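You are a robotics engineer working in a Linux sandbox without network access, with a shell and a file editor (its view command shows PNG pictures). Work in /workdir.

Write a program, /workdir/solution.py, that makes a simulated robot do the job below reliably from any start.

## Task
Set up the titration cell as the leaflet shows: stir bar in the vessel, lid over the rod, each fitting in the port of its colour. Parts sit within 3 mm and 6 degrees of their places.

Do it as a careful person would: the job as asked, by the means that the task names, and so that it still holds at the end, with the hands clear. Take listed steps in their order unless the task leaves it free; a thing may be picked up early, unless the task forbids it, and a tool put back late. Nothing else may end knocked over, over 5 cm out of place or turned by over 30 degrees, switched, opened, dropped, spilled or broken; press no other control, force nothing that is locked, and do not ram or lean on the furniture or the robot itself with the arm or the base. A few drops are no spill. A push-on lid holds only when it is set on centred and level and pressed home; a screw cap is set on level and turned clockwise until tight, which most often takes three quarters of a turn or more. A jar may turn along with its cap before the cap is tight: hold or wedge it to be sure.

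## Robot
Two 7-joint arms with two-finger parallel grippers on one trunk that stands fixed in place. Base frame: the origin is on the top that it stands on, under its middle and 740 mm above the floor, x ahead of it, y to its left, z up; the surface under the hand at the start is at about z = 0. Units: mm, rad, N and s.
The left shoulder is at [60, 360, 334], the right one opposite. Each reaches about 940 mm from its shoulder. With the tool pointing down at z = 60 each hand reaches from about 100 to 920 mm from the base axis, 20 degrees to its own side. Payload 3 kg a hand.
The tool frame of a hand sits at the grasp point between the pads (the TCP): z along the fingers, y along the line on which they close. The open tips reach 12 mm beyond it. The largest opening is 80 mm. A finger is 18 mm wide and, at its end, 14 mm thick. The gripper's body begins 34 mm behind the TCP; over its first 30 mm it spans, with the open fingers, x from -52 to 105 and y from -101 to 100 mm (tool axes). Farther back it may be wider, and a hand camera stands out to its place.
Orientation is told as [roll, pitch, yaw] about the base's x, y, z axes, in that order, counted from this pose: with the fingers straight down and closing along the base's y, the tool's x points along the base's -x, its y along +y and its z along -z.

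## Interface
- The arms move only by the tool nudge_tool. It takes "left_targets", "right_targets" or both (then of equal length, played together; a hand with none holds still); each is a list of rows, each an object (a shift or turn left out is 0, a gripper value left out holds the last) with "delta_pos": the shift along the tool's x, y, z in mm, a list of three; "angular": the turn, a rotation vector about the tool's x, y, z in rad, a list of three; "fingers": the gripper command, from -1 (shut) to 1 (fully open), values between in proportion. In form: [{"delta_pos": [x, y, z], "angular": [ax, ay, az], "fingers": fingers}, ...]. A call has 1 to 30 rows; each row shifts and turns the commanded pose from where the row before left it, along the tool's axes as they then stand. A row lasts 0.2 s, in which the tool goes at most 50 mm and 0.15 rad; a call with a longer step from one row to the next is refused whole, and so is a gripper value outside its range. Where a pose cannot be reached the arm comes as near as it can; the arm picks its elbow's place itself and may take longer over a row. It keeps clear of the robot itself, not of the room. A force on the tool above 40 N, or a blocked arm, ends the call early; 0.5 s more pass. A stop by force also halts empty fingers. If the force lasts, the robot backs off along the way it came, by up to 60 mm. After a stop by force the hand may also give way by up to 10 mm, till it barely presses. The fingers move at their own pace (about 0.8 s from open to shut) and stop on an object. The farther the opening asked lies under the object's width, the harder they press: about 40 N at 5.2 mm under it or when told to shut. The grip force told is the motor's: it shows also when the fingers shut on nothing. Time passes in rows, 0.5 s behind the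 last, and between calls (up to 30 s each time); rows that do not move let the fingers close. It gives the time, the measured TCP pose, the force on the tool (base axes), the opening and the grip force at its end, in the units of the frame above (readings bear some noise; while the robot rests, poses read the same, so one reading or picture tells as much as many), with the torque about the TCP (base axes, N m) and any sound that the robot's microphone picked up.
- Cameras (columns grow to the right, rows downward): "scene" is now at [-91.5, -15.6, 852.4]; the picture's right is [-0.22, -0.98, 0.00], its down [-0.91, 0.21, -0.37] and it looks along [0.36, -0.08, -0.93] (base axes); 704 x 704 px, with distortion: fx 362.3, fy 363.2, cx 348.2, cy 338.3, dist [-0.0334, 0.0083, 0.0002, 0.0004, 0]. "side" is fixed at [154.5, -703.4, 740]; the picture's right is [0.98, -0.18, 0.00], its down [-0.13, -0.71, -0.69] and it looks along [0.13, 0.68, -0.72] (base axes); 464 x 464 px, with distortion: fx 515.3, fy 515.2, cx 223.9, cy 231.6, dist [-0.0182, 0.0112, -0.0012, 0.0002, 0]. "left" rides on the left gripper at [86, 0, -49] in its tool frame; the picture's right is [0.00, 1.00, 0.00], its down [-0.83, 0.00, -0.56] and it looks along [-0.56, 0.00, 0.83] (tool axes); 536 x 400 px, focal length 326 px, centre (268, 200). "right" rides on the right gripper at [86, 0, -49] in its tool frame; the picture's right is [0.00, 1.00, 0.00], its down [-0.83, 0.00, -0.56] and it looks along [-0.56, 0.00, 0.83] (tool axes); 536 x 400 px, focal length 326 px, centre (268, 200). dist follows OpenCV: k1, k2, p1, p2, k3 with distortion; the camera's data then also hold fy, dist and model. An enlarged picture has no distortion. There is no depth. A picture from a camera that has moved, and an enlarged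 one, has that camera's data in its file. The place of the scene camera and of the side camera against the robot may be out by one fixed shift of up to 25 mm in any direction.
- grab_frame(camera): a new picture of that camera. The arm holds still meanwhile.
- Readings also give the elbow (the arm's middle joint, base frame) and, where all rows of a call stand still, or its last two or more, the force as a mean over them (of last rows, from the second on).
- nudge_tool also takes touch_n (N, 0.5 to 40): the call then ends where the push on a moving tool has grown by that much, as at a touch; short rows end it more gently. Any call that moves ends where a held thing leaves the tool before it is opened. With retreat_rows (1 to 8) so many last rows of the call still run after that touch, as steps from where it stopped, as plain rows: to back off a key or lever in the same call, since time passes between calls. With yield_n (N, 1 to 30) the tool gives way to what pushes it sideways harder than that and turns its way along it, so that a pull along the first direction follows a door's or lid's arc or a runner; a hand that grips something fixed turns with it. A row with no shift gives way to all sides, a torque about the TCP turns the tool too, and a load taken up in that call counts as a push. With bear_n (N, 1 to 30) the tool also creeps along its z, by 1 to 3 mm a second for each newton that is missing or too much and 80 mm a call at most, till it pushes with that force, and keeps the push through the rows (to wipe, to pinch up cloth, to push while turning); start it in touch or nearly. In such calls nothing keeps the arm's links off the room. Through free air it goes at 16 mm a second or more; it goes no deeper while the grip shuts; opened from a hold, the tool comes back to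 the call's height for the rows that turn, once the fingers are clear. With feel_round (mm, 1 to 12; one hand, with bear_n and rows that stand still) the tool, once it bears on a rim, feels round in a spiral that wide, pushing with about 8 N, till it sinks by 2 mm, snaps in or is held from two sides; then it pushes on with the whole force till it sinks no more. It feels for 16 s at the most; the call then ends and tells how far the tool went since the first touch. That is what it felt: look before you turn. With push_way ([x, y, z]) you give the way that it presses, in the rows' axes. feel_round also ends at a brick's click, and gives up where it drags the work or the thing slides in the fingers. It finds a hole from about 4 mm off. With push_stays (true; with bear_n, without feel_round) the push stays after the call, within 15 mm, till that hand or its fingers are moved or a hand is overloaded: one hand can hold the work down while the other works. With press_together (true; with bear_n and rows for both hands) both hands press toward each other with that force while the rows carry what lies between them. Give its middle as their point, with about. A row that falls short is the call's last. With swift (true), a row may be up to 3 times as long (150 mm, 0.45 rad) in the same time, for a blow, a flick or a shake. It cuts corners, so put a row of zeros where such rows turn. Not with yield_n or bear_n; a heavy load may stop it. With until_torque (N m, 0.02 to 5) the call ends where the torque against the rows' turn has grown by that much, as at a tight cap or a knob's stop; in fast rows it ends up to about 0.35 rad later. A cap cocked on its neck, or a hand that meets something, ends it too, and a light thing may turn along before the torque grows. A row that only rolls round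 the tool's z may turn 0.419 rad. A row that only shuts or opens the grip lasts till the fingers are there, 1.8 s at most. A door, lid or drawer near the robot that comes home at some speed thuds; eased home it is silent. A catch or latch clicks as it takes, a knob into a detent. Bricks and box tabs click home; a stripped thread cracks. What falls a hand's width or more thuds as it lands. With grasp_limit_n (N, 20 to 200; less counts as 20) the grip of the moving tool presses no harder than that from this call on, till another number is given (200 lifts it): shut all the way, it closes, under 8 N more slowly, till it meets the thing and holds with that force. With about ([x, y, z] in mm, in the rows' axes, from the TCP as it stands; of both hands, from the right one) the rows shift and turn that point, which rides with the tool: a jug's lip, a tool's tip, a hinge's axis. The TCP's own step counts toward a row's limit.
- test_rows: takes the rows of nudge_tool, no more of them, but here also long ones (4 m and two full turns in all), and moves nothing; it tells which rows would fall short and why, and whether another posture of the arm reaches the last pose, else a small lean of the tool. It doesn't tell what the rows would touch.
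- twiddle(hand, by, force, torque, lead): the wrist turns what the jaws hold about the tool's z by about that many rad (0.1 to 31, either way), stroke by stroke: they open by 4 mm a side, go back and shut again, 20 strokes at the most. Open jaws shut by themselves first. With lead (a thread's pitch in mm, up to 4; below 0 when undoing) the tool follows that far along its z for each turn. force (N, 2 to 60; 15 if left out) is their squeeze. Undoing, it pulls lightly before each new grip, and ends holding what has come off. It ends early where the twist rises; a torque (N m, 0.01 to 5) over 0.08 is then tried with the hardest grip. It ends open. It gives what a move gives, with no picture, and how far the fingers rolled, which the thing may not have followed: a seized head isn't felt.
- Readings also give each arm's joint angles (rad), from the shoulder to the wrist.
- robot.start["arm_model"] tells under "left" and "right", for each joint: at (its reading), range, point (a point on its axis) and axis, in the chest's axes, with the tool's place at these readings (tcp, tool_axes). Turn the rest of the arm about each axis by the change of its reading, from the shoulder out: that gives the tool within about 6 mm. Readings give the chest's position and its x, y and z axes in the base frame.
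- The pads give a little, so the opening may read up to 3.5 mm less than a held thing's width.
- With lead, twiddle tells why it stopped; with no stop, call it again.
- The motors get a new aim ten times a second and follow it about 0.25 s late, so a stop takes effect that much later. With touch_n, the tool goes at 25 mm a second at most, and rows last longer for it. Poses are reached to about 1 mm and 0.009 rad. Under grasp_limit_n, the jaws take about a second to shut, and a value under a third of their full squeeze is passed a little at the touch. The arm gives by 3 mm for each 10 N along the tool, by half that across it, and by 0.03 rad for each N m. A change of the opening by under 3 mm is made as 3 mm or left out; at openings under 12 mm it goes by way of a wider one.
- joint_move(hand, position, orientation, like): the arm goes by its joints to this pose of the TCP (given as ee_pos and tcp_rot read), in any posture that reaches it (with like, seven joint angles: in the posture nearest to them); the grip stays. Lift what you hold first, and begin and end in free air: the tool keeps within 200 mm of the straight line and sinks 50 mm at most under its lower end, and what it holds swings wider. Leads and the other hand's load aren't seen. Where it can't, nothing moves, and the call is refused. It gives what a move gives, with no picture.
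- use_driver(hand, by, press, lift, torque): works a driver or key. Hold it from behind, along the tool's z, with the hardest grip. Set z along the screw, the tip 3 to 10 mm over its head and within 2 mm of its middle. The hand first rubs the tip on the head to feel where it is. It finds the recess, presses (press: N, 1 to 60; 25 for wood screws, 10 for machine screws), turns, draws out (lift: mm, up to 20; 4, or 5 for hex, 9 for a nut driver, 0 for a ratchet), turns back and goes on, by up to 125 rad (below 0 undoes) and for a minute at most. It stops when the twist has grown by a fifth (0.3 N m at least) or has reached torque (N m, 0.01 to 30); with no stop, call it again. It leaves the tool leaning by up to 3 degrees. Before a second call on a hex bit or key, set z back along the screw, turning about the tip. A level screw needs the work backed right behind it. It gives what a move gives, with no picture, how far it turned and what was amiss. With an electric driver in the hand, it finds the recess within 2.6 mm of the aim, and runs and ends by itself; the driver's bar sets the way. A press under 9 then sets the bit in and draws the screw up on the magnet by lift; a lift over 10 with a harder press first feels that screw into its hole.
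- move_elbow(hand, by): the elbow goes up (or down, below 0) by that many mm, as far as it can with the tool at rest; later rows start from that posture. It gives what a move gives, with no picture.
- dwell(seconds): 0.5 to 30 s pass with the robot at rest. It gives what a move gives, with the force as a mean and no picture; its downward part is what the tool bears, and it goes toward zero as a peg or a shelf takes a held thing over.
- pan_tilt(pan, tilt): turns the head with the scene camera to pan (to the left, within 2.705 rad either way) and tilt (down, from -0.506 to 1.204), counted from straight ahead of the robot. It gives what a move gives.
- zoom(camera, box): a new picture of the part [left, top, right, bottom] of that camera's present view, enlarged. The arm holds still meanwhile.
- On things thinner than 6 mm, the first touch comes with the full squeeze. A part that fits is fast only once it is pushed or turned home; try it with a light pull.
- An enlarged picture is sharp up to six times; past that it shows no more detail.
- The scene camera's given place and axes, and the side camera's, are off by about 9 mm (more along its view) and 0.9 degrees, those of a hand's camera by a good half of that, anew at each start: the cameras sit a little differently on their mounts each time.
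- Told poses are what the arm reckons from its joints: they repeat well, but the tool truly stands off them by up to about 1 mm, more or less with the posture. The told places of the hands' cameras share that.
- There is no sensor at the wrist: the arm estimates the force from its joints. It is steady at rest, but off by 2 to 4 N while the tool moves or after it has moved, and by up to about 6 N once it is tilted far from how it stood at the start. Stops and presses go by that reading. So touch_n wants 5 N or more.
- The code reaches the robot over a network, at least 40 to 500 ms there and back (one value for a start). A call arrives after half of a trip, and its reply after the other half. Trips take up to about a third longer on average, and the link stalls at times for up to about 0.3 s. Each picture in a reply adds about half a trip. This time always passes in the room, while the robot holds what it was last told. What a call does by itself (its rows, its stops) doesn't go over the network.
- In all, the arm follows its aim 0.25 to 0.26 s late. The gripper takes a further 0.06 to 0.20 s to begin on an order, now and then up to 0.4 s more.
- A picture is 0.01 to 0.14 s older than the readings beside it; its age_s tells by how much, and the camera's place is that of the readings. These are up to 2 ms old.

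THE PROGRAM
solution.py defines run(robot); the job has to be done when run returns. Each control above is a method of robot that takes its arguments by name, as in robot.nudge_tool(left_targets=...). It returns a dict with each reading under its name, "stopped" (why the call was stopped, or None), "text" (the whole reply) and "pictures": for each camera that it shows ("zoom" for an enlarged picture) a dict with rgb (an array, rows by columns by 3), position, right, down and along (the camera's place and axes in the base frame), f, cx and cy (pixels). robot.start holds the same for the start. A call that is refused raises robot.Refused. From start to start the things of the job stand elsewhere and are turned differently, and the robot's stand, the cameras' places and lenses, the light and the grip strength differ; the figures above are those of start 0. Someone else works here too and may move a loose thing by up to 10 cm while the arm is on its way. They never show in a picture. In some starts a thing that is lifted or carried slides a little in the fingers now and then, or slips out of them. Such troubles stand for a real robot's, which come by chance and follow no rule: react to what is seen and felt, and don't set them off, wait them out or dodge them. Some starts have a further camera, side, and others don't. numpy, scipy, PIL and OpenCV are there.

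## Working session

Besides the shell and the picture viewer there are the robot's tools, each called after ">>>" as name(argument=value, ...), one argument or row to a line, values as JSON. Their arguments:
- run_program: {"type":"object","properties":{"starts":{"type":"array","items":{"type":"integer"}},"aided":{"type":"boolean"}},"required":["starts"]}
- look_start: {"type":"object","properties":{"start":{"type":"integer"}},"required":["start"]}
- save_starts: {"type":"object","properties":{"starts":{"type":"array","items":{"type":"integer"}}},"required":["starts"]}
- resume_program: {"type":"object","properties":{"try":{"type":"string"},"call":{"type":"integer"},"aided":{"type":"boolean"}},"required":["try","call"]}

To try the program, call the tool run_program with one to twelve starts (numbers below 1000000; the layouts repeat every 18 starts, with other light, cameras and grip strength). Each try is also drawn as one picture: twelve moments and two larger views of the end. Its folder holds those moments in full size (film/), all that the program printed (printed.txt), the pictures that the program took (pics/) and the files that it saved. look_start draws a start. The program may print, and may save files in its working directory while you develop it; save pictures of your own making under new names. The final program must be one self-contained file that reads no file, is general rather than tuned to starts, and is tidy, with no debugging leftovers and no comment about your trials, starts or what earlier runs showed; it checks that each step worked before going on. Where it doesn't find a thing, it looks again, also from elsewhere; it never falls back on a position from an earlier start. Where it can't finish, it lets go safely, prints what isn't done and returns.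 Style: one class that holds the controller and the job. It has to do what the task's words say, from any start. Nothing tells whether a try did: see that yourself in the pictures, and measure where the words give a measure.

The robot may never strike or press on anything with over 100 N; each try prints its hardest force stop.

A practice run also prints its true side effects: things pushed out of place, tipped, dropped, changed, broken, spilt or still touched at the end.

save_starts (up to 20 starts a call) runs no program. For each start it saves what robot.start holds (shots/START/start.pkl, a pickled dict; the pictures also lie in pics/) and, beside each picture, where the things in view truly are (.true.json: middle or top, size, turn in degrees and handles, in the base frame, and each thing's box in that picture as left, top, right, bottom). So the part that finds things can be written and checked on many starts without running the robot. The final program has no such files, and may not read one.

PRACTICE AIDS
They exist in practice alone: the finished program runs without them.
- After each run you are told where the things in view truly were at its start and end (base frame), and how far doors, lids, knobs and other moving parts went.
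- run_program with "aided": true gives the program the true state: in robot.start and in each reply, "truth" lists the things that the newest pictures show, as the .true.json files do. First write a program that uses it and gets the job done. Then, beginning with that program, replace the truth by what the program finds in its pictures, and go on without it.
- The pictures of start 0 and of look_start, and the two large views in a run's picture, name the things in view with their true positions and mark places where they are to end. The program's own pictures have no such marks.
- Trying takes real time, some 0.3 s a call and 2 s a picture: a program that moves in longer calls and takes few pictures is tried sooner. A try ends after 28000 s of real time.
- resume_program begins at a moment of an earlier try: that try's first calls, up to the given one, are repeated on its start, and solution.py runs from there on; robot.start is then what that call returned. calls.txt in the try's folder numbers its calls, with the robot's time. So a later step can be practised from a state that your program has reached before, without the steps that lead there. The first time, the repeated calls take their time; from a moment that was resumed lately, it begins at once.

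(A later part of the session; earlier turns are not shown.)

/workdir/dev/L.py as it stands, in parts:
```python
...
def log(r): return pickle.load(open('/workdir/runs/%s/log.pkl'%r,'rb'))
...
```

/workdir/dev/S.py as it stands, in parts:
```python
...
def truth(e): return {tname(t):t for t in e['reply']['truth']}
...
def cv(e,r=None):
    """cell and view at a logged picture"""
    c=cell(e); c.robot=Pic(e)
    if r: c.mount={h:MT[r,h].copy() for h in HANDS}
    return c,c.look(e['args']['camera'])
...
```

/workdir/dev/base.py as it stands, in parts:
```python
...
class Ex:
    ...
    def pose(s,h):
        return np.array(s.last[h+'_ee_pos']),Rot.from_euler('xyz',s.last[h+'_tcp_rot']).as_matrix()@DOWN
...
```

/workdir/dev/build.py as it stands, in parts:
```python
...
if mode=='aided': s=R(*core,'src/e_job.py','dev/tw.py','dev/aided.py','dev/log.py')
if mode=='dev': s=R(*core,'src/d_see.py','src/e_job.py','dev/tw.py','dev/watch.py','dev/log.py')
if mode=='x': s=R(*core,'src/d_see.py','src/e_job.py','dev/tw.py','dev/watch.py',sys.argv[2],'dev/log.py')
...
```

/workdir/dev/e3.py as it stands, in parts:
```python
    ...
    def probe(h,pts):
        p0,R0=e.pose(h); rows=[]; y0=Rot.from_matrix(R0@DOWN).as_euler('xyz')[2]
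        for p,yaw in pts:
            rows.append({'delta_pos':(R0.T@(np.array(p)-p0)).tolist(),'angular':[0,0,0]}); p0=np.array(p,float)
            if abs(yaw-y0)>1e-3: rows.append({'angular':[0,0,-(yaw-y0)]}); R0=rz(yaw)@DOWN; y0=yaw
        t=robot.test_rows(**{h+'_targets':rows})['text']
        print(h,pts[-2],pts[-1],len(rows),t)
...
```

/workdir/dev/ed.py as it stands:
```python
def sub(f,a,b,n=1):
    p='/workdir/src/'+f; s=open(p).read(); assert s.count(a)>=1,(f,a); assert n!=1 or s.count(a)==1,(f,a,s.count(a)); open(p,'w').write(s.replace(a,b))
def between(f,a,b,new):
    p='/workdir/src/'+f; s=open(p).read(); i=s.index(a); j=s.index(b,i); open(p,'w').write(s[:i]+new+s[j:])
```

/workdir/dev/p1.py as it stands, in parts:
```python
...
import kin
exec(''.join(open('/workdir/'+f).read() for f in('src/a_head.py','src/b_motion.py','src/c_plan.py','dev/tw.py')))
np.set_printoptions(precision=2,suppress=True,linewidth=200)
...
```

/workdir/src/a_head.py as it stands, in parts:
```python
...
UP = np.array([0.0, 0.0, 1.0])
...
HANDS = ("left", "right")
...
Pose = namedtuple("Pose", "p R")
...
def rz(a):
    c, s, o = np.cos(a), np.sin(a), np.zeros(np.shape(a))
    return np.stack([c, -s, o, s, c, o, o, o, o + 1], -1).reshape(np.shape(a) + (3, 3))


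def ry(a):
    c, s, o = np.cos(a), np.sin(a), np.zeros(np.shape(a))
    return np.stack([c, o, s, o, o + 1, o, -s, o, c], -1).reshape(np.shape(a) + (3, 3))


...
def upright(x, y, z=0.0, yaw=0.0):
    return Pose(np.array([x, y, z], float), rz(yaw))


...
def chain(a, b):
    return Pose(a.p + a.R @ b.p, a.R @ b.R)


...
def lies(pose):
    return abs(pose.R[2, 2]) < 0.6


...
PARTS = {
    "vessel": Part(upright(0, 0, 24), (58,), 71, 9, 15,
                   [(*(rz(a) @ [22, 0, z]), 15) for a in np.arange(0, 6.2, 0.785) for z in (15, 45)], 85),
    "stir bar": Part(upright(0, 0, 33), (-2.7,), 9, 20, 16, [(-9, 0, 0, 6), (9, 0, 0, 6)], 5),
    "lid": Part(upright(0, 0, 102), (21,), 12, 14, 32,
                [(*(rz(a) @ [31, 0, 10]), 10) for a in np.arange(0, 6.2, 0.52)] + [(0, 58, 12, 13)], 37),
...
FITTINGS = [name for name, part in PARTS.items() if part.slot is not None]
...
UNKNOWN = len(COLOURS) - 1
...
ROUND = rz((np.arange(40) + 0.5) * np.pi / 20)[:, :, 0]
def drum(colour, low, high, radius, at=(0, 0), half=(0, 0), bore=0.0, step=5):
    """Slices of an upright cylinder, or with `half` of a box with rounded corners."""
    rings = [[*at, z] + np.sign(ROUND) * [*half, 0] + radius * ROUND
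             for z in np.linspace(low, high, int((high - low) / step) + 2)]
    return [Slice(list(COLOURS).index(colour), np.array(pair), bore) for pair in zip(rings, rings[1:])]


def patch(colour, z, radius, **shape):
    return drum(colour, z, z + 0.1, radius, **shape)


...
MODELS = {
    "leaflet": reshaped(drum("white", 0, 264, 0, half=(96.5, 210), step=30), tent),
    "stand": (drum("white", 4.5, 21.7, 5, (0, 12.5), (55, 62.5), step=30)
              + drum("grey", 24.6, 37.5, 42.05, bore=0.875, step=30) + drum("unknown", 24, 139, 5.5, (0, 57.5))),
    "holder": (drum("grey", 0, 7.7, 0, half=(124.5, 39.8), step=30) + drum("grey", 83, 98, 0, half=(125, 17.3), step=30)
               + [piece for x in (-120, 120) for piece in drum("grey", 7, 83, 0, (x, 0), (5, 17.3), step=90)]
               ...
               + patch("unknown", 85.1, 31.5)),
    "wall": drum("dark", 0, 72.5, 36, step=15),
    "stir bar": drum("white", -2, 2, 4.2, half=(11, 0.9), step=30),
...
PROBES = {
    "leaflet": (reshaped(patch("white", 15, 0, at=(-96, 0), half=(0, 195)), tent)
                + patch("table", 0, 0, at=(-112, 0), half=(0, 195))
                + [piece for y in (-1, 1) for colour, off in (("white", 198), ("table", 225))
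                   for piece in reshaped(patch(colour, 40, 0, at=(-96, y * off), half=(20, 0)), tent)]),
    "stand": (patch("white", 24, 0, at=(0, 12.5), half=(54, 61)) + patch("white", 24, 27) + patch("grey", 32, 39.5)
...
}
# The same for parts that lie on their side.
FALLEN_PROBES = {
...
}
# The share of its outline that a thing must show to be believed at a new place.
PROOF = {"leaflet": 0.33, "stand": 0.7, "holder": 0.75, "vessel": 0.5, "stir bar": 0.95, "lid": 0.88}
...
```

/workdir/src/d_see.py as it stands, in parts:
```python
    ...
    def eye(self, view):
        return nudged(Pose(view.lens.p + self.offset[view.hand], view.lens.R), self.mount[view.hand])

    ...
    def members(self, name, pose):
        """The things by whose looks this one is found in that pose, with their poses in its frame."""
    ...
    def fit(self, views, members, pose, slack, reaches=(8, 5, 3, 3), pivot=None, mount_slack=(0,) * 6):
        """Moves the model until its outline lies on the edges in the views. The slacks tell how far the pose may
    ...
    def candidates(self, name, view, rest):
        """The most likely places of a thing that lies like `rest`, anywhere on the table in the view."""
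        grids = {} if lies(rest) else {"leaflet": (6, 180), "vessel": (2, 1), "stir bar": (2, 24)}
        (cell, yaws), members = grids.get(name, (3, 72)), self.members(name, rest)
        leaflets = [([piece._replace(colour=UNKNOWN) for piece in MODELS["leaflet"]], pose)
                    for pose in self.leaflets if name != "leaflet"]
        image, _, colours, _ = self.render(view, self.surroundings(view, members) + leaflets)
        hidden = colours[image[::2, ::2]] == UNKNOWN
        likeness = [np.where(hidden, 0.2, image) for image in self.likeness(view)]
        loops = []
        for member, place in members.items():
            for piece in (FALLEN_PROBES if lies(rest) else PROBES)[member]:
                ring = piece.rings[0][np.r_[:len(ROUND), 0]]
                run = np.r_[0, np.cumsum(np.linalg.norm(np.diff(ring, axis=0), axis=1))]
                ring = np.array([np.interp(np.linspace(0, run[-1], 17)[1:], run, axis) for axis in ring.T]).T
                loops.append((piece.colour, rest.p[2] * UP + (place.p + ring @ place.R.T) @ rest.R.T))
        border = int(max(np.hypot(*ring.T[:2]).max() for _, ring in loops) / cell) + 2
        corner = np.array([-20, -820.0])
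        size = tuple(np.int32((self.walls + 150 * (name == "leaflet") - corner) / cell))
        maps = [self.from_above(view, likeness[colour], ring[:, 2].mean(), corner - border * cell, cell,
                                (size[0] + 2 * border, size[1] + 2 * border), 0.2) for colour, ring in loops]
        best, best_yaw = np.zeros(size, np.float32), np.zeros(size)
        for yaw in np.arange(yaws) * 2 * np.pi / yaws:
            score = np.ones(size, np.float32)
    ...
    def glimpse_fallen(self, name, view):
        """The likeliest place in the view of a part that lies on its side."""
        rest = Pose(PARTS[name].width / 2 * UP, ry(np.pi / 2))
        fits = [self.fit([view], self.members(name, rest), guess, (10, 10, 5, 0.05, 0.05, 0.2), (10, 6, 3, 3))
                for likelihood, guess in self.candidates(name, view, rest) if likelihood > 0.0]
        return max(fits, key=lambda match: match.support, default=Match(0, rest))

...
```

View /workdir/v/a.png

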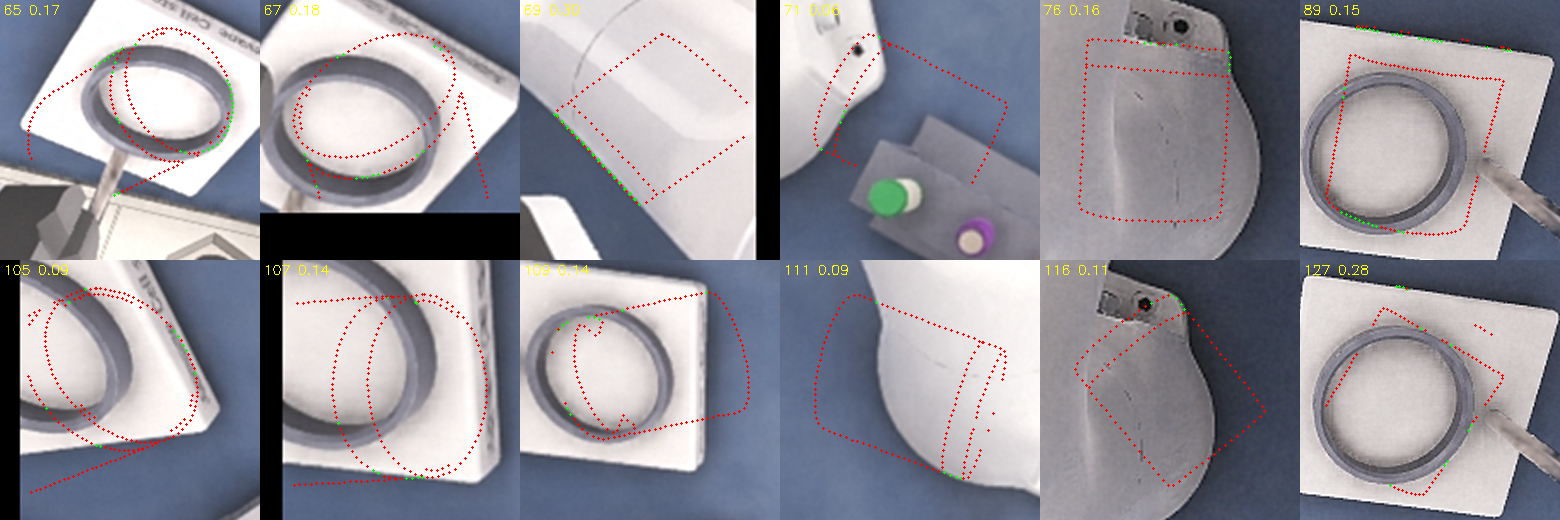

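```bash
cd /workdir/dev; python3 - <<'E'
from ed import *
between('a_head.py','# The same for parts that lie','# The share of its outline','''# The same for parts that lie on their side, with their axis along x.
FALLEN_PROBES = {
    "vessel": [piece for y, z in 34 * ROUND[2::7, :2] for piece in patch("white", z, 1, at=(79, y))]
    + patch("table", 0, 0, at=(96, 0), half=(0, 36)),
    "wall": patch("grey", 0, 0, at=(35, 0), half=(25, 25)) + patch("table", 0, 0, at=(42, 0), half=(54, 44))
    + patch("table", 0, 0, at=(42, 0), half=(58, 48)),
    "sleeve": patch("white", 0, 0, half=(9, 6)) + patch("white", 0, 0, at=(6, 0), half=(3, 9))
    + patch("table", 0, 0, half=(17, 16)) + patch("table", 0, 0, at=(-8, 0), half=(0, 13)),
    **{name: [probe._replace(rings=probe.rings @ ry(-np.pi / 2)) for probe in PROBES[name]]
       + patch("white", 0, 2, at=(-8, 0)) for name in FITTINGS[1:]},
}
''')
sub('d_see.py','loops.append((piece.colour, rest.p[2] * UP + (place.p + ring @ place.R.T) @ rest.R.T))','loops.append((piece.colour, rest.p + place.p + ring @ place.R.T))')
E
OMP_NUM_THREADS=1 python3 ab1.py 0 30
```

```text
025_start134 vessel {'name': 'titration vessel', 'centre': [122.0, 174.0, 36.0], 'size': [72.0, 72.0, 85.0], 'yaw': 16.0, 'tilt': 90, 'foot_top_z': [-13.0, 85.0]}
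65 in d284 [0.73 0.7  0.67 0.67] sup 0.61 [ 0.2 -0.7 -1. ] yaw 105 pitch -1 1.7s
67 in d321 [0.67 0.67 0.66 0.63] sup 0.76 [-0.7 -1.1  0.5] yaw 106 pitch 0 1.7s
69 in d441 [0.78 0.77 0.73 0.71] sup 0.75 [-0.3 -4.   1.3] yaw 106 pitch -0 1.7s
71 in d559 [0.74 0.73 0.72 0.7 ] sup 0.28 [ 100.4 -259.7   -0.5] yaw 151 pitch -0 1.7s
74 -- d515 [0.8  0.79 0.72 0.71] sup 0.25 [211.4  35.6  -2.2] yaw -68 pitch -1 1.8s
76 in d524 [0.65 0.61 0.61 0.59] sup 0.11 [-28.6 234.1  -0.6] yaw 167 pitch -0 1.5s
79 -- d627 [0.71 0.7  0.68 0.68] sup 0.32 [ 292.6 -580.2   -4.6] yaw -139 pitch -2 1.5s
82 -- d568 [0.64 0.62 0.62 0.56] sup 0.21 [248.7   5.6   0.7] yaw 132 pitch 1 1.3s
86 -- d293 [0.71 0.62 0.57 0.55] sup 0.23 [-113.6  -92.4    0.5] yaw -88 pitch 1 1.5s
89 in d346 [0.78 0.78 0.77 0.68] sup 0.53 [ 234.1 -107.6   10.7] yaw 82 pitch -1 1.6s
94 -- d308 [0.73 0.68 0.67 0.65] sup 0.33 [202.1  54.4  -1.1] yaw -55 pitch 0 1.5s
99 -- d485 [0.7  0.64 0.63 0.62] sup 0.41 [ 266.4 -556.3   -1. ] yaw -85 pitch 0 1.3s
105 in d304 [0.69 0.68 0.67 0.66] sup 0.77 [-0.2  0.4 -1.1] yaw 106 pitch -1 1.3s
107 in d349 [0.69 0.69 0.67 0.67] sup 0.75 [-0.9 -1.3 -0.8] yaw 105 pitch -1 1.3s
109 in d466 [0.75 0.73 0.72 0.71] sup 0.20 [ 103.  -248.8    0.5] yaw 151 pitch 0 1.3s
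111 in d587 [0.73 0.73 0.73 0.67] sup 0.42 [  25.8 -404.1   -0.5] yaw 150 pitch 0 1.3s
114 -- d515 [0.8  0.79 0.72 0.72] sup 0.44 [ 123.8 -244.6    0.8] yaw 154 pitch 0 1.3s
116 in d524 [0.64 0.61 0.61 0.59] sup 0.11 [-22.6 233.4  -0.7] yaw 166 pitch -0 1.3s
119 -- d628 [0.71 0.71 0.68 0.67] sup 0.39 [ 241.9 -125.6   -5.6] yaw 167 pitch -0 1.3s
122 -- d567 [0.63 0.62 0.62 0.56] sup 0.28 [245.4   5.1  -2.6] yaw 132 pitch -1 1.3s
125 -- d293 [0.71 0.62 0.58 0.54] sup 0.25 [-116.6  -92.    -0.6] yaw -90 pitch 0 1.3s
127 in d347 [0.78 0.78 0.77 0.69] sup 0.49 [ 234.3 -107.9   10.4] yaw 82 pitch -1 1.4s
132 -- d309 [0.73 0.68 0.66 0.64] sup 0.26 [211.4  39.3 -13.8] yaw 47 pitch -6 1.3s
137 -- d485 [0.7  0.64 0.63 0.62] sup 0.14 [ 286.8 -591.4   -0.2] yaw 156 pitch -1 1.3s
143 in d309 [0.71 0.69 0.69 0.64] sup 0.59 [-0.5  0.5 -0.3] yaw 106 pitch 0 1.3s
145 in d349 [0.73 0.73 0.73 0.69] sup 0.62 [-1.6 -0.8 -1.9] yaw 106 pitch 1 1.3s
147 in d471 [0.8  0.74 0.74 0.74] sup 0.26 [ 224.1 -141.5    3.1] yaw 174 pitch -1 1.3s
149 -- d594 [0.73 0.72 0.72 0.71] sup 0.38 [  28.5 -404.5   -0.2] yaw 151 pitch 0 1.7s
152 -- d515 [0.8  0.79 0.73 0.72] sup 0.40 [ 123.5 -245.5    0.3] yaw 154 pitch -1 1.3s
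155 in d524 [0.65 0.61 0.61 0.58] sup 0.10 [-39.4 189.6  -0.9] yaw -4 pitch -0 1.2s
```

View /workdir/v/a.png

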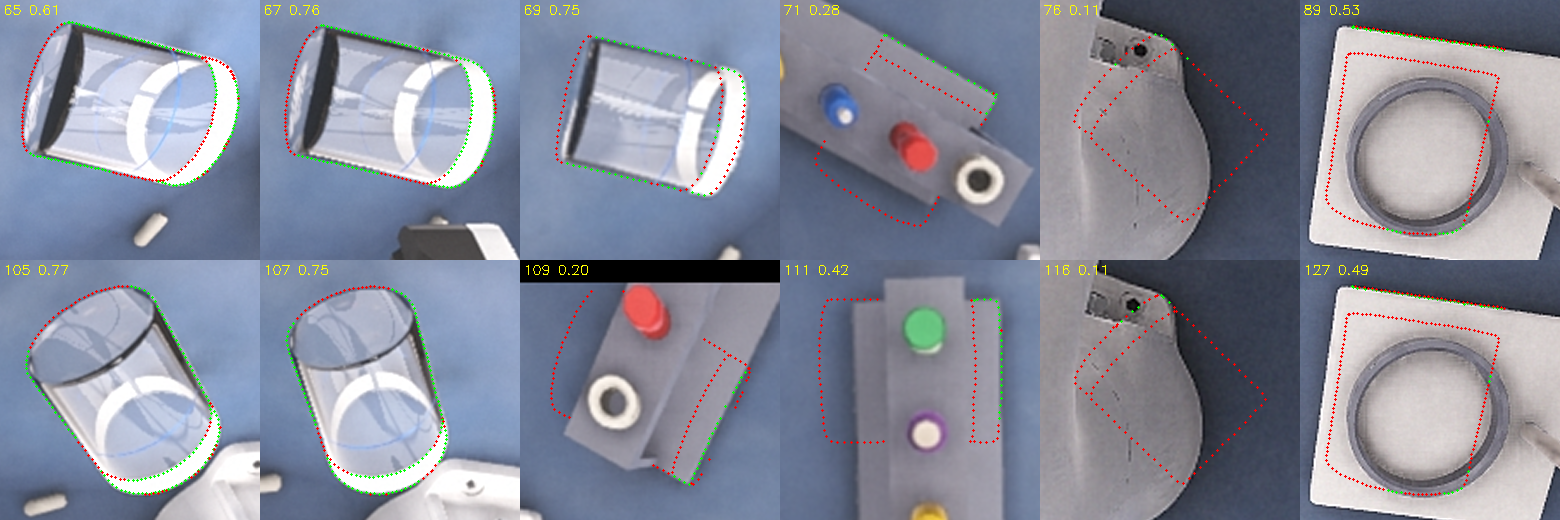

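```bash
cd /workdir/dev; python3 - <<'E'
from ed import *
sub('d_see.py','''        hidden = colours[image[::2, ::2]] == UNKNOWN
''','''        pale = lies(rest) and name in ("vessel", "sleeve")
        hidden = ((colours == UNKNOWN) | pale & (colours > 0))[image[::2, ::2]]
''')
E
cat > ab2.py <<'E'
from S import *
L=log('025_start134'); n='vessel'; a=np.radians(106); ax=np.array([np.cos(a),np.sin(a),0]); T=Pose(np.array([122,174,36.])-42.5*ax,rz(a)@ry(np.pi/2))
V=[]
for i in (65,67,105,107,143,145,182,184):
    c,v=cv(L[i]); c.at.pop(n); c.load=dict.fromkeys(HANDS); V.append(v)
for col in ('dark','grey'):
  for r in (36,35.3,34.6):
    for z0 in (0,1):
        MODELS['wall']=drum(col,z0,72.5,r,step=15)
        F=[c.fit([v],c.members(n,T),T,(3,3,.5,.002,.002,.05),(8,5,3,3)) for v in V]
        m=c.fit(V,c.members(n,T),T,(3,3,3,.05,.05,.05),(8,5,3,3))
        print(col,r,z0,np.array([f.support for f in F]),'%.2f'%m.support,(m.pose.p-T.p).round(1),'spread',np.std([f.pose.p+70*f.pose.R[:,2] for f in F],0).round(1))
E
OMP_NUM_THREADS=1 python3 ab2.py
```

```text
dark 36 0 [0.66 0.79 0.76 0.72 0.58 0.65 0.76 0.66] 0.63 [-0.7 -1.   1.3] spread [0.4 0.8 0.1]
dark 36 1 [0.71 0.8  0.79 0.76 0.59 0.66 0.79 0.67] 0.66 [-0.5 -1.2  0.7] spread [0.3 0.8 0.1]
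dark 35.3 0 [0.68 0.73 0.76 0.76 0.63 0.66 0.74 0.7 ] 0.65 [-0.9 -2.1  3.1] spread [0.3 0.7 0.1]
dark 35.3 1 [0.7  0.73 0.75 0.77 0.59 0.65 0.74 0.72] 0.66 [-0.7 -2.6  2.7] spread [0.4 0.7 0.1]
dark 34.6 0 [0.59 0.64 0.69 0.66 0.54 0.62 0.66 0.64] 0.62 [-0.9 -3.4  4.7] spread [0.3 0.7 0.1]
dark 34.6 1 [0.61 0.65 0.7  0.62 0.52 0.61 0.71 0.61] 0.64 [-0.7 -3.9  4.3] spread [0.4 0.7 0.1]
grey 36 0 [0.7  0.59 0.79 0.7  0.56 0.48 0.74 0.74] 0.40 [-2.7  0.1  2.4] spread [0.6 0.8 0. ]
grey 36 1 [0.73 0.73 0.78 0.87 0.63 0.54 0.83 0.78] 0.44 [-2.2 -0.8  1.4] spread [0.5 0.7 0. ]
grey 35.3 0 [0.67 0.8  0.74 0.78 0.69 0.61 0.83 0.79] 0.44 [-2.7 -1.6  4.9] spread [0.6 0.7 0.1]
grey 35.3 1 [0.75 0.8  0.77 0.73 0.73 0.65 0.78 0.83] 0.50 [-2.3 -2.2  3.5] spread [0.5 0.7 0.1]
grey 34.6 0 [0.56 0.64 0.7  0.61 0.66 0.67 0.66 0.64] 0.47 [-2.8 -2.6  6.3] spread [0.6 0.6 0. ]
grey 34.6 1 [0.67 0.67 0.73 0.68 0.64 0.64 0.7  0.73] 0.49 [-2.3 -3.1  4.8] spread [0.5 0.7 0.1]
```

```bash
cd /workdir/dev; export OMP_NUM_THREADS=1; sed -i 's/"wall": drum("dark", 0, 72.5/"wall": drum("dark", 1, 72.5/' ../src/a_head.py; (python3 ab1.py 1 22 > /tmp/1.txt; cp ../v/a.png ../v/b.png; python3 ab1.py 5 22 > /tmp/5.txt; cp ../v/a.png ../v/c.png;  python3 ab1.py 2 22 > /tmp/2.txt; python3 ab1.py 3 22 > /tmp/3.txt; python3 ab1.py 4 22 > /tmp/4.txt); cat /tmp/[1-5].txt | cut -c1-110
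```

```text
025_start137 dosing tip {'name': 'dosing tip', 'centre': [402.0, 75.0, 7.0], 'size': [15.0, 15.0, 124.0], 'yaw
329 -- d362 [0.37 0.37 0.37 0.37] sup 0.17 [-108.2   -7.9    1.6] yaw 121 pitch -1 0.6s
332 in d443 [0.82 0.77 0.4  0.37] sup 0.91 [ 2.6 -0.9 -1.2] yaw 16 pitch 0 0.7s
335 in d547 [0.84 0.79 0.37 0.37] sup 0.98 [ 3.1 -0.6 -0.5] yaw 16 pitch 0 0.7s
338 in d570 [0.55 0.38 0.38 0.37] sup 1.00 [ 3.8 -3.5  0.9] yaw 15 pitch 1 0.6s
341 in d490 [0.86 0.84 0.44 0.44] sup 1.00 [0.3 0.3 0.4] yaw 16 pitch 0 0.6s
344 in d450 [0.56 0.47 0.45 0.45] sup 0.97 [ 1.3 -1.6  1.4] yaw 16 pitch -0 0.6s
347 in d610 [0.86 0.81 0.54 0.39] sup 0.83 [-0.8  2.5  1.1] yaw 16 pitch -0 0.7s
350 -- d662 [0.36 0.36 0.35 0.35] sup 0.56 [ 50.7 169.3   0.6] yaw -28 pitch -0 0.6s
354 -- d339 [0.37 0.37 0.37 0.37] sup 0.10 [-283.  -418.3   -4.3] yaw -78 pitch -1 0.6s
357 in d315 [0.82 0.78 0.62 0.6 ] sup 0.95 [ 1.6 -0.4 -0.3] yaw 17 pitch -0 0.6s
360 -- d392 [0.37 0.37 0.37 0.37] sup 0.06 [-128.4  -82.9   -0.4] yaw 87 pitch 0 0.6s
365 in d372 [0.78 0.73 0.45 0.4 ] sup 0.89 [ 2.6  1.  -0.6] yaw 16 pitch -1 0.6s
369 in d393 [0.74 0.7  0.37 0.36] sup 0.92 [ 2.4  0.7 -1.4] yaw 17 pitch -1 0.7s
372 in d491 [0.76 0.75 0.38 0.38] sup 0.89 [ 0.6 -0.2 -0.2] yaw 17 pitch -0 0.7s
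375 in d532 [0.78 0.75 0.38 0.37] sup 0.94 [ 1.1 -0.6 -0.6] yaw 17 pitch -0 0.6s
378 -- d609 [0.38 0.37 0.37 0.37] sup 0.15 [-118.1 -616.1    0.2] yaw -24 pitch -0 0.7s
381 in d478 [0.81 0.8  0.4  0.4 ] sup 0.95 [ 0.9 -0.7  0.8] yaw 17 pitch 0 0.6s
383 in d542 [0.81 0.77 0.5  0.49] sup 0.96 [ 0.3 -1.7  0.2] yaw 17 pitch -1 0.6s
385 in d586 [0.83 0.77 0.36 0.36] sup 0.95 [-2.8  1.2  0.6] yaw 17 pitch -0 0.7s
387 -- d662 [0.36 0.36 0.35 0.35] sup 0.39 [ 48.4 171.3  -0.1] yaw 168 pitch 0 0.8s
390 -- d339 [0.37 0.37 0.37 0.37] sup 0.02 [-360.9 -436.2    0.3] yaw -54 pitch -0 0.6s
392 in d315 [0.82 0.77 0.61 0.61] sup 0.95 [ 1.3 -0.5 -0.1] yaw 17 pitch -0 0.6s
023_start94 drying tube {'name': 'drying tube', 'centre': [507.0, 174.0, 8.0], 'size': [16.0, 16.0, 74.0], 'ya
289 -- d541 [0.37 0.37 0.37 0.37] sup 0.39 [-178.  -617.6    0.2] yaw -102 pitch 0 0.6s
292 -- d524 [0.36 0.36 0.27 0.26] sup 0.28 [-185.7  700.    -2.1] yaw -61 pitch -0 0.6s
294 -- d817 [0.38 0.37 0.37 0.37] sup 0.00 [-18.7   1.1  -0.5] yaw -95 pitch 0 0.7s
300 in d424 [0.59 0.54 0.54 0.5 ] sup 0.90 [ 0.4  0.2 -1.4] yaw -95 pitch 2 0.8s
302 -- d384 [0.38 0.37 0.37 0.37] sup 0.17 [-495.1  114.9   -1.2] yaw -176 pitch -0 0.6s
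307 in d422 [0.59 0.53 0.52 0.46] sup 0.43 [-12.3  45.5   1.4] yaw -73 pitch 0 0.6s
310 in d350 [0.76 0.53 0.41 0.39] sup 0.80 [ 0.1 -2.2 -3.5] yaw -92 pitch -1 0.6s
312 in d331 [0.76 0.55 0.42 0.37] sup 0.78 [ 0.3 -2.1 -3.5] yaw -92 pitch -1 0.6s
317 in d297 [0.8  0.57 0.37 0.37] sup 0.79 [ 0.2 -2.4 -3.2] yaw -93 pitch -0 0.7s
023_start96 drying tube {'name': 'drying tube', 'centre': [125.0, 15.0, 8.0], 'size': [16.0, 16.0, 74.0], 'yaw
286 -- d346 [0.85 0.69 0.64 0.62] sup 0.27 [ 185.2 -399.6   -0.5] yaw 8 pitch 0 0.6s
288 in d373 [0.88 0.58 0.54 0.38] sup 0.94 [ 1.5 -0.1  3.8] yaw 9 pitch -4 0.6s
290 in d318 [0.84 0.36 0.36 0.35] sup 0.90 [0.7 0.6 0.6] yaw 9 pitch 1 0.6s
295 -- d392 [0.57 0.56 0.49 0.47] sup 0.00 [193.8 118.6  -0.5] yaw 130 pitch 0 0.6s
301 -- d319 [0.37 0.37 0.37 0.37] sup 0.32 [ 102.7 -489.5   -2.3] yaw -81 pitch 0 0.6s
303 -- d267 [0.37 0.37 0.37 0.37] sup 0.44 [ 144.2 -464.4    0.4] yaw 175 pitch -1 0.5s
308 -- d318 [0.37 0.37 0.37 0.37] sup 0.44 [ 178.  -483.2    1.8] yaw -90 pitch -0 0.6s
311 in d434 [0.87 0.51 0.5  0.42] sup 1.00 [ 0.6 -0.3 -0.7] yaw 9 pitch -0 0.6s
313 in d417 [0.83 0.54 0.54 0.49] sup 1.00 [-0.6 -1.6 -1.2] yaw 9 pitch -0 0.6s
318 in d392 [0.85 0.53 0.53 0.49] sup 1.00 [ 0.3 -1.  -1.4] yaw 9 pitch -0 0.6s
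023_start99 drying tube {'name': 'drying tube', 'centre': [487.0, -121.0, 8.0], 'size': [16.0, 16.0, 74.0], 'y
287 in d390 [0.53 0.47 0.37 0.37] sup 0.85 [1.2 0.2 0.1] yaw -106 pitch -1 0.6s
291 -- d1047 [0.38 0.37 0.37 0.37] sup 0.17 [-61.6 427.1   2. ] yaw 37 pitch -0 0.6s
293 -- d936 [0.37 0.37 0.37 0.36] sup 0.00 [-59.2 445.   -0.5] yaw -155 pitch 0 0.6s
299 -- d501 [0.37 0.37 0.37 0.37] sup 0.04 [-420.4  419.9   -0.4] yaw -24 pitch -0 0.6s
301 -- d469 [0.37 0.37 0.37 0.37] sup 0.08 [-406.5  431.3   -2.2] yaw 31 pitch 0 0.7s
306 -- d503 [0.37 0.37 0.37 0.37] sup 0.13 [-398.   394.7   -1.6] yaw -13 pitch 0 0.7s
310 -- d673 [0.47 0.45 0.4  0.38] sup 0.00 [-78.  430.   -0.5] yaw 90 pitch 0 0.7s
312 -- d662 [0.51 0.5  0.47 0.38] sup 0.22 [-126.8  412.    -1.2] yaw 26 pitch -0 0.6s
317 -- d644 [0.55 0.45 0.43 0.37] sup 0.06 [-73.8 421.1  -0.5] yaw 95 pitch 0 0.6s
021_start71 electrode {'name': 'glass electrode', 'centre': [118.0, 27.0, 25.0], 'size': [16.0, 16.0, 133.0], 
362 in d279 [0.79 0.75 0.74 0.74] sup 0.83 [ -0.3   9.  -15.5] yaw 81 pitch -0 0.6s
365 in d300 [0.77 0.76 0.76 0.75] sup 0.94 [ -0.7   5.2 -14. ] yaw 78 pitch -0 0.6s
367 in d368 [0.8  0.77 0.76 0.74] sup 0.93 [ -1.7   1.4 -16.1] yaw 77 pitch -0 0.6s
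369 -- d473 [0.37 0.37 0.37 0.37] sup 0.04 [102.7 -28.8 -17.4] yaw 174 pitch 0 0.6s
371 -- d501 [0.37 0.37 0.37 0.37] sup 0.00 [136.   62.2 -17.5] yaw -150 pitch 0 0.6s
373 in d516 [0.81 0.8  0.75 0.74] sup 0.97 [ -2.3   3.2 -17.3] yaw 78 pitch 1 0.6s
376 in d542 [0.37 0.37 0.37 0.37] sup 0.11 [-28.7  54.1 -18.1] yaw 100 pitch 0 0.7s
378 in d481 [0.75 0.75 0.68 0.67] sup 0.81 [ -1.9  -8.8 -17.4] yaw 76 pitch -0 0.6s
380 -- d601 [0.37 0.36 0.36 0.36] sup 0.28 [616.2 591.2 -16.6] yaw -100 pitch -0 0.6s
382 -- d633 [0.35 0.35 0.35 0.35] sup 0.11 [-77.7  41.  -19.6] yaw -2 pitch 0 0.6s
385 -- d417 [0.48 0.46 0.45 0.44] sup 0.43 [ 305.9 -797.7  -20.9] yaw -2 pitch -1 0.6s
387 in d402 [0.37 0.37 0.37 0.37] sup 0.00 [121.   71.2 -17.5] yaw -150 pitch 0 0.6s
389 in d310 [0.8  0.78 0.74 0.7 ] sup 0.85 [ -4.1  -4.7 -14.9] yaw 78 pitch -0 0.6s
394 -- d378 [0.37 0.37 0.37 0.37] sup 0.41 [-41.8 407.  -17.8] yaw 136 pitch 0 0.6s
```

View /workdir/v/b.png

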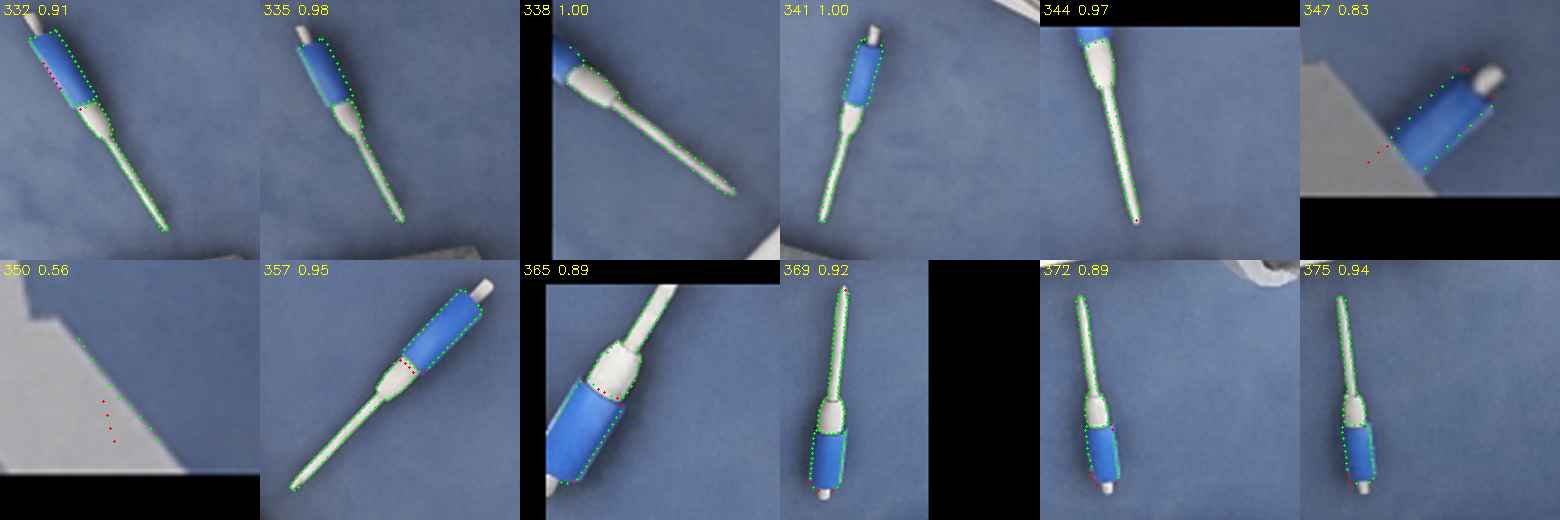

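```bash
cd /workdir/dev; export OMP_NUM_THREADS=1; cat > ab3.py <<'E'
from S import *
def go(r,n,first,idx):
    L=log(r); V=[]
    for i in [first]+idx:
        c,v=cv(L[i]); V.append(v)
    t=[truth(e)[n] for e in L if 'pic' in e and n in truth(e)][-1]
    c.done=[d for d in c.done if d!=n]; c.load=dict.fromkeys(HANDS); c.loose.add(n); c.at.pop(n,None)
    g=c.glimpse_fallen(n,V[0]).pose; P=PARTS[n]
    for h in (0,12,24):
      for pitch in (0,):
        t0=time.time(); e=c.eye(V[0]).p; s=Pose(g.p+(e-g.p)*h/(e-g.p)[2],g.R)
        m=c.fit(V,c.members(n,g),s,(10,10,10,.2,.2,.2),(20,14,10,6,3,3))
        mid=chain(m.pose,upright(0,0,42.5 if n=='vessel' else (P.top-P.depth)/2)).p; ax=m.pose.R[:,2]
        print(r,h,'%.2f'%m.support,(mid-t['centre']).round(1),'yaw %.1f pitch %.1f'%(np.degrees(np.arctan2(ax[1],ax[0])),np.degrees(np.arcsin(ax[2]))),'true',t['tilt'],'%.1fs'%(time.time()-t0))
go('021_start71','electrode',373,[362,367,389]); go('021_start71','electrode',378,[365,367,389]); go('025_start137','dosing tip',335,[357,365,369]); go('023_start96','drying tube',311,[288,290]); go('025_start134','vessel',69,[67,105,145])
E
python3 ab3.py
```

```text
021_start71 0 0.96 [-0.8 -0.1  1.1] yaw 75.7 pitch 16.6 true 71 0.3s
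021_start71 12 0.95 [-0.7 -0.1  1.6] yaw 75.8 pitch 17.2 true 71 0.3s
021_start71 24 0.95 [-0.6 -0.1  2.4] yaw 75.8 pitch 17.6 true 71 0.3s
021_start71 0 0.98 [-0.7 -0.1  2.1] yaw 75.8 pitch 17.4 true 71 0.2s
021_start71 12 0.99 [-0.6 -0.1  2.3] yaw 75.8 pitch 17.6 true 71 0.2s
021_start71 24 0.98 [-0.6 -0.1  2.9] yaw 75.7 pitch 17.9 true 71 0.2s
025_start137 0 0.85 [ 2.3  0.2 -1.3] yaw 16.7 pitch -0.9 true 90 0.2s
025_start137 12 0.84 [ 2.3  0.2 -1.3] yaw 16.7 pitch -1.0 true 90 0.2s
025_start137 24 0.84 [ 2.2  0.2 -1.4] yaw 16.7 pitch -0.9 true 90 0.2s
023_start96 0 0.77 [ 0.4 -0.3  0.4] yaw 8.4 pitch -3.7 true 90 0.2s
023_start96 12 0.73 [ 0.3 -0.2  0.7] yaw 8.3 pitch -4.3 true 90 0.2s
023_start96 24 0.73 [ 0.3 -0.2  0.9] yaw 8.3 pitch -4.7 true 90 0.2s
025_start134 0 0.64 [-0.4 -2.4  0.3] yaw 105.7 pitch -2.4 true 90 0.2s
025_start134 12 0.62 [-0.4 -2.5  0.3] yaw 105.7 pitch -2.6 true 90 0.2s
025_start134 24 0.63 [-0.4 -2.7  0.6] yaw 105.6 pitch -2.8 true 90 0.2s
```

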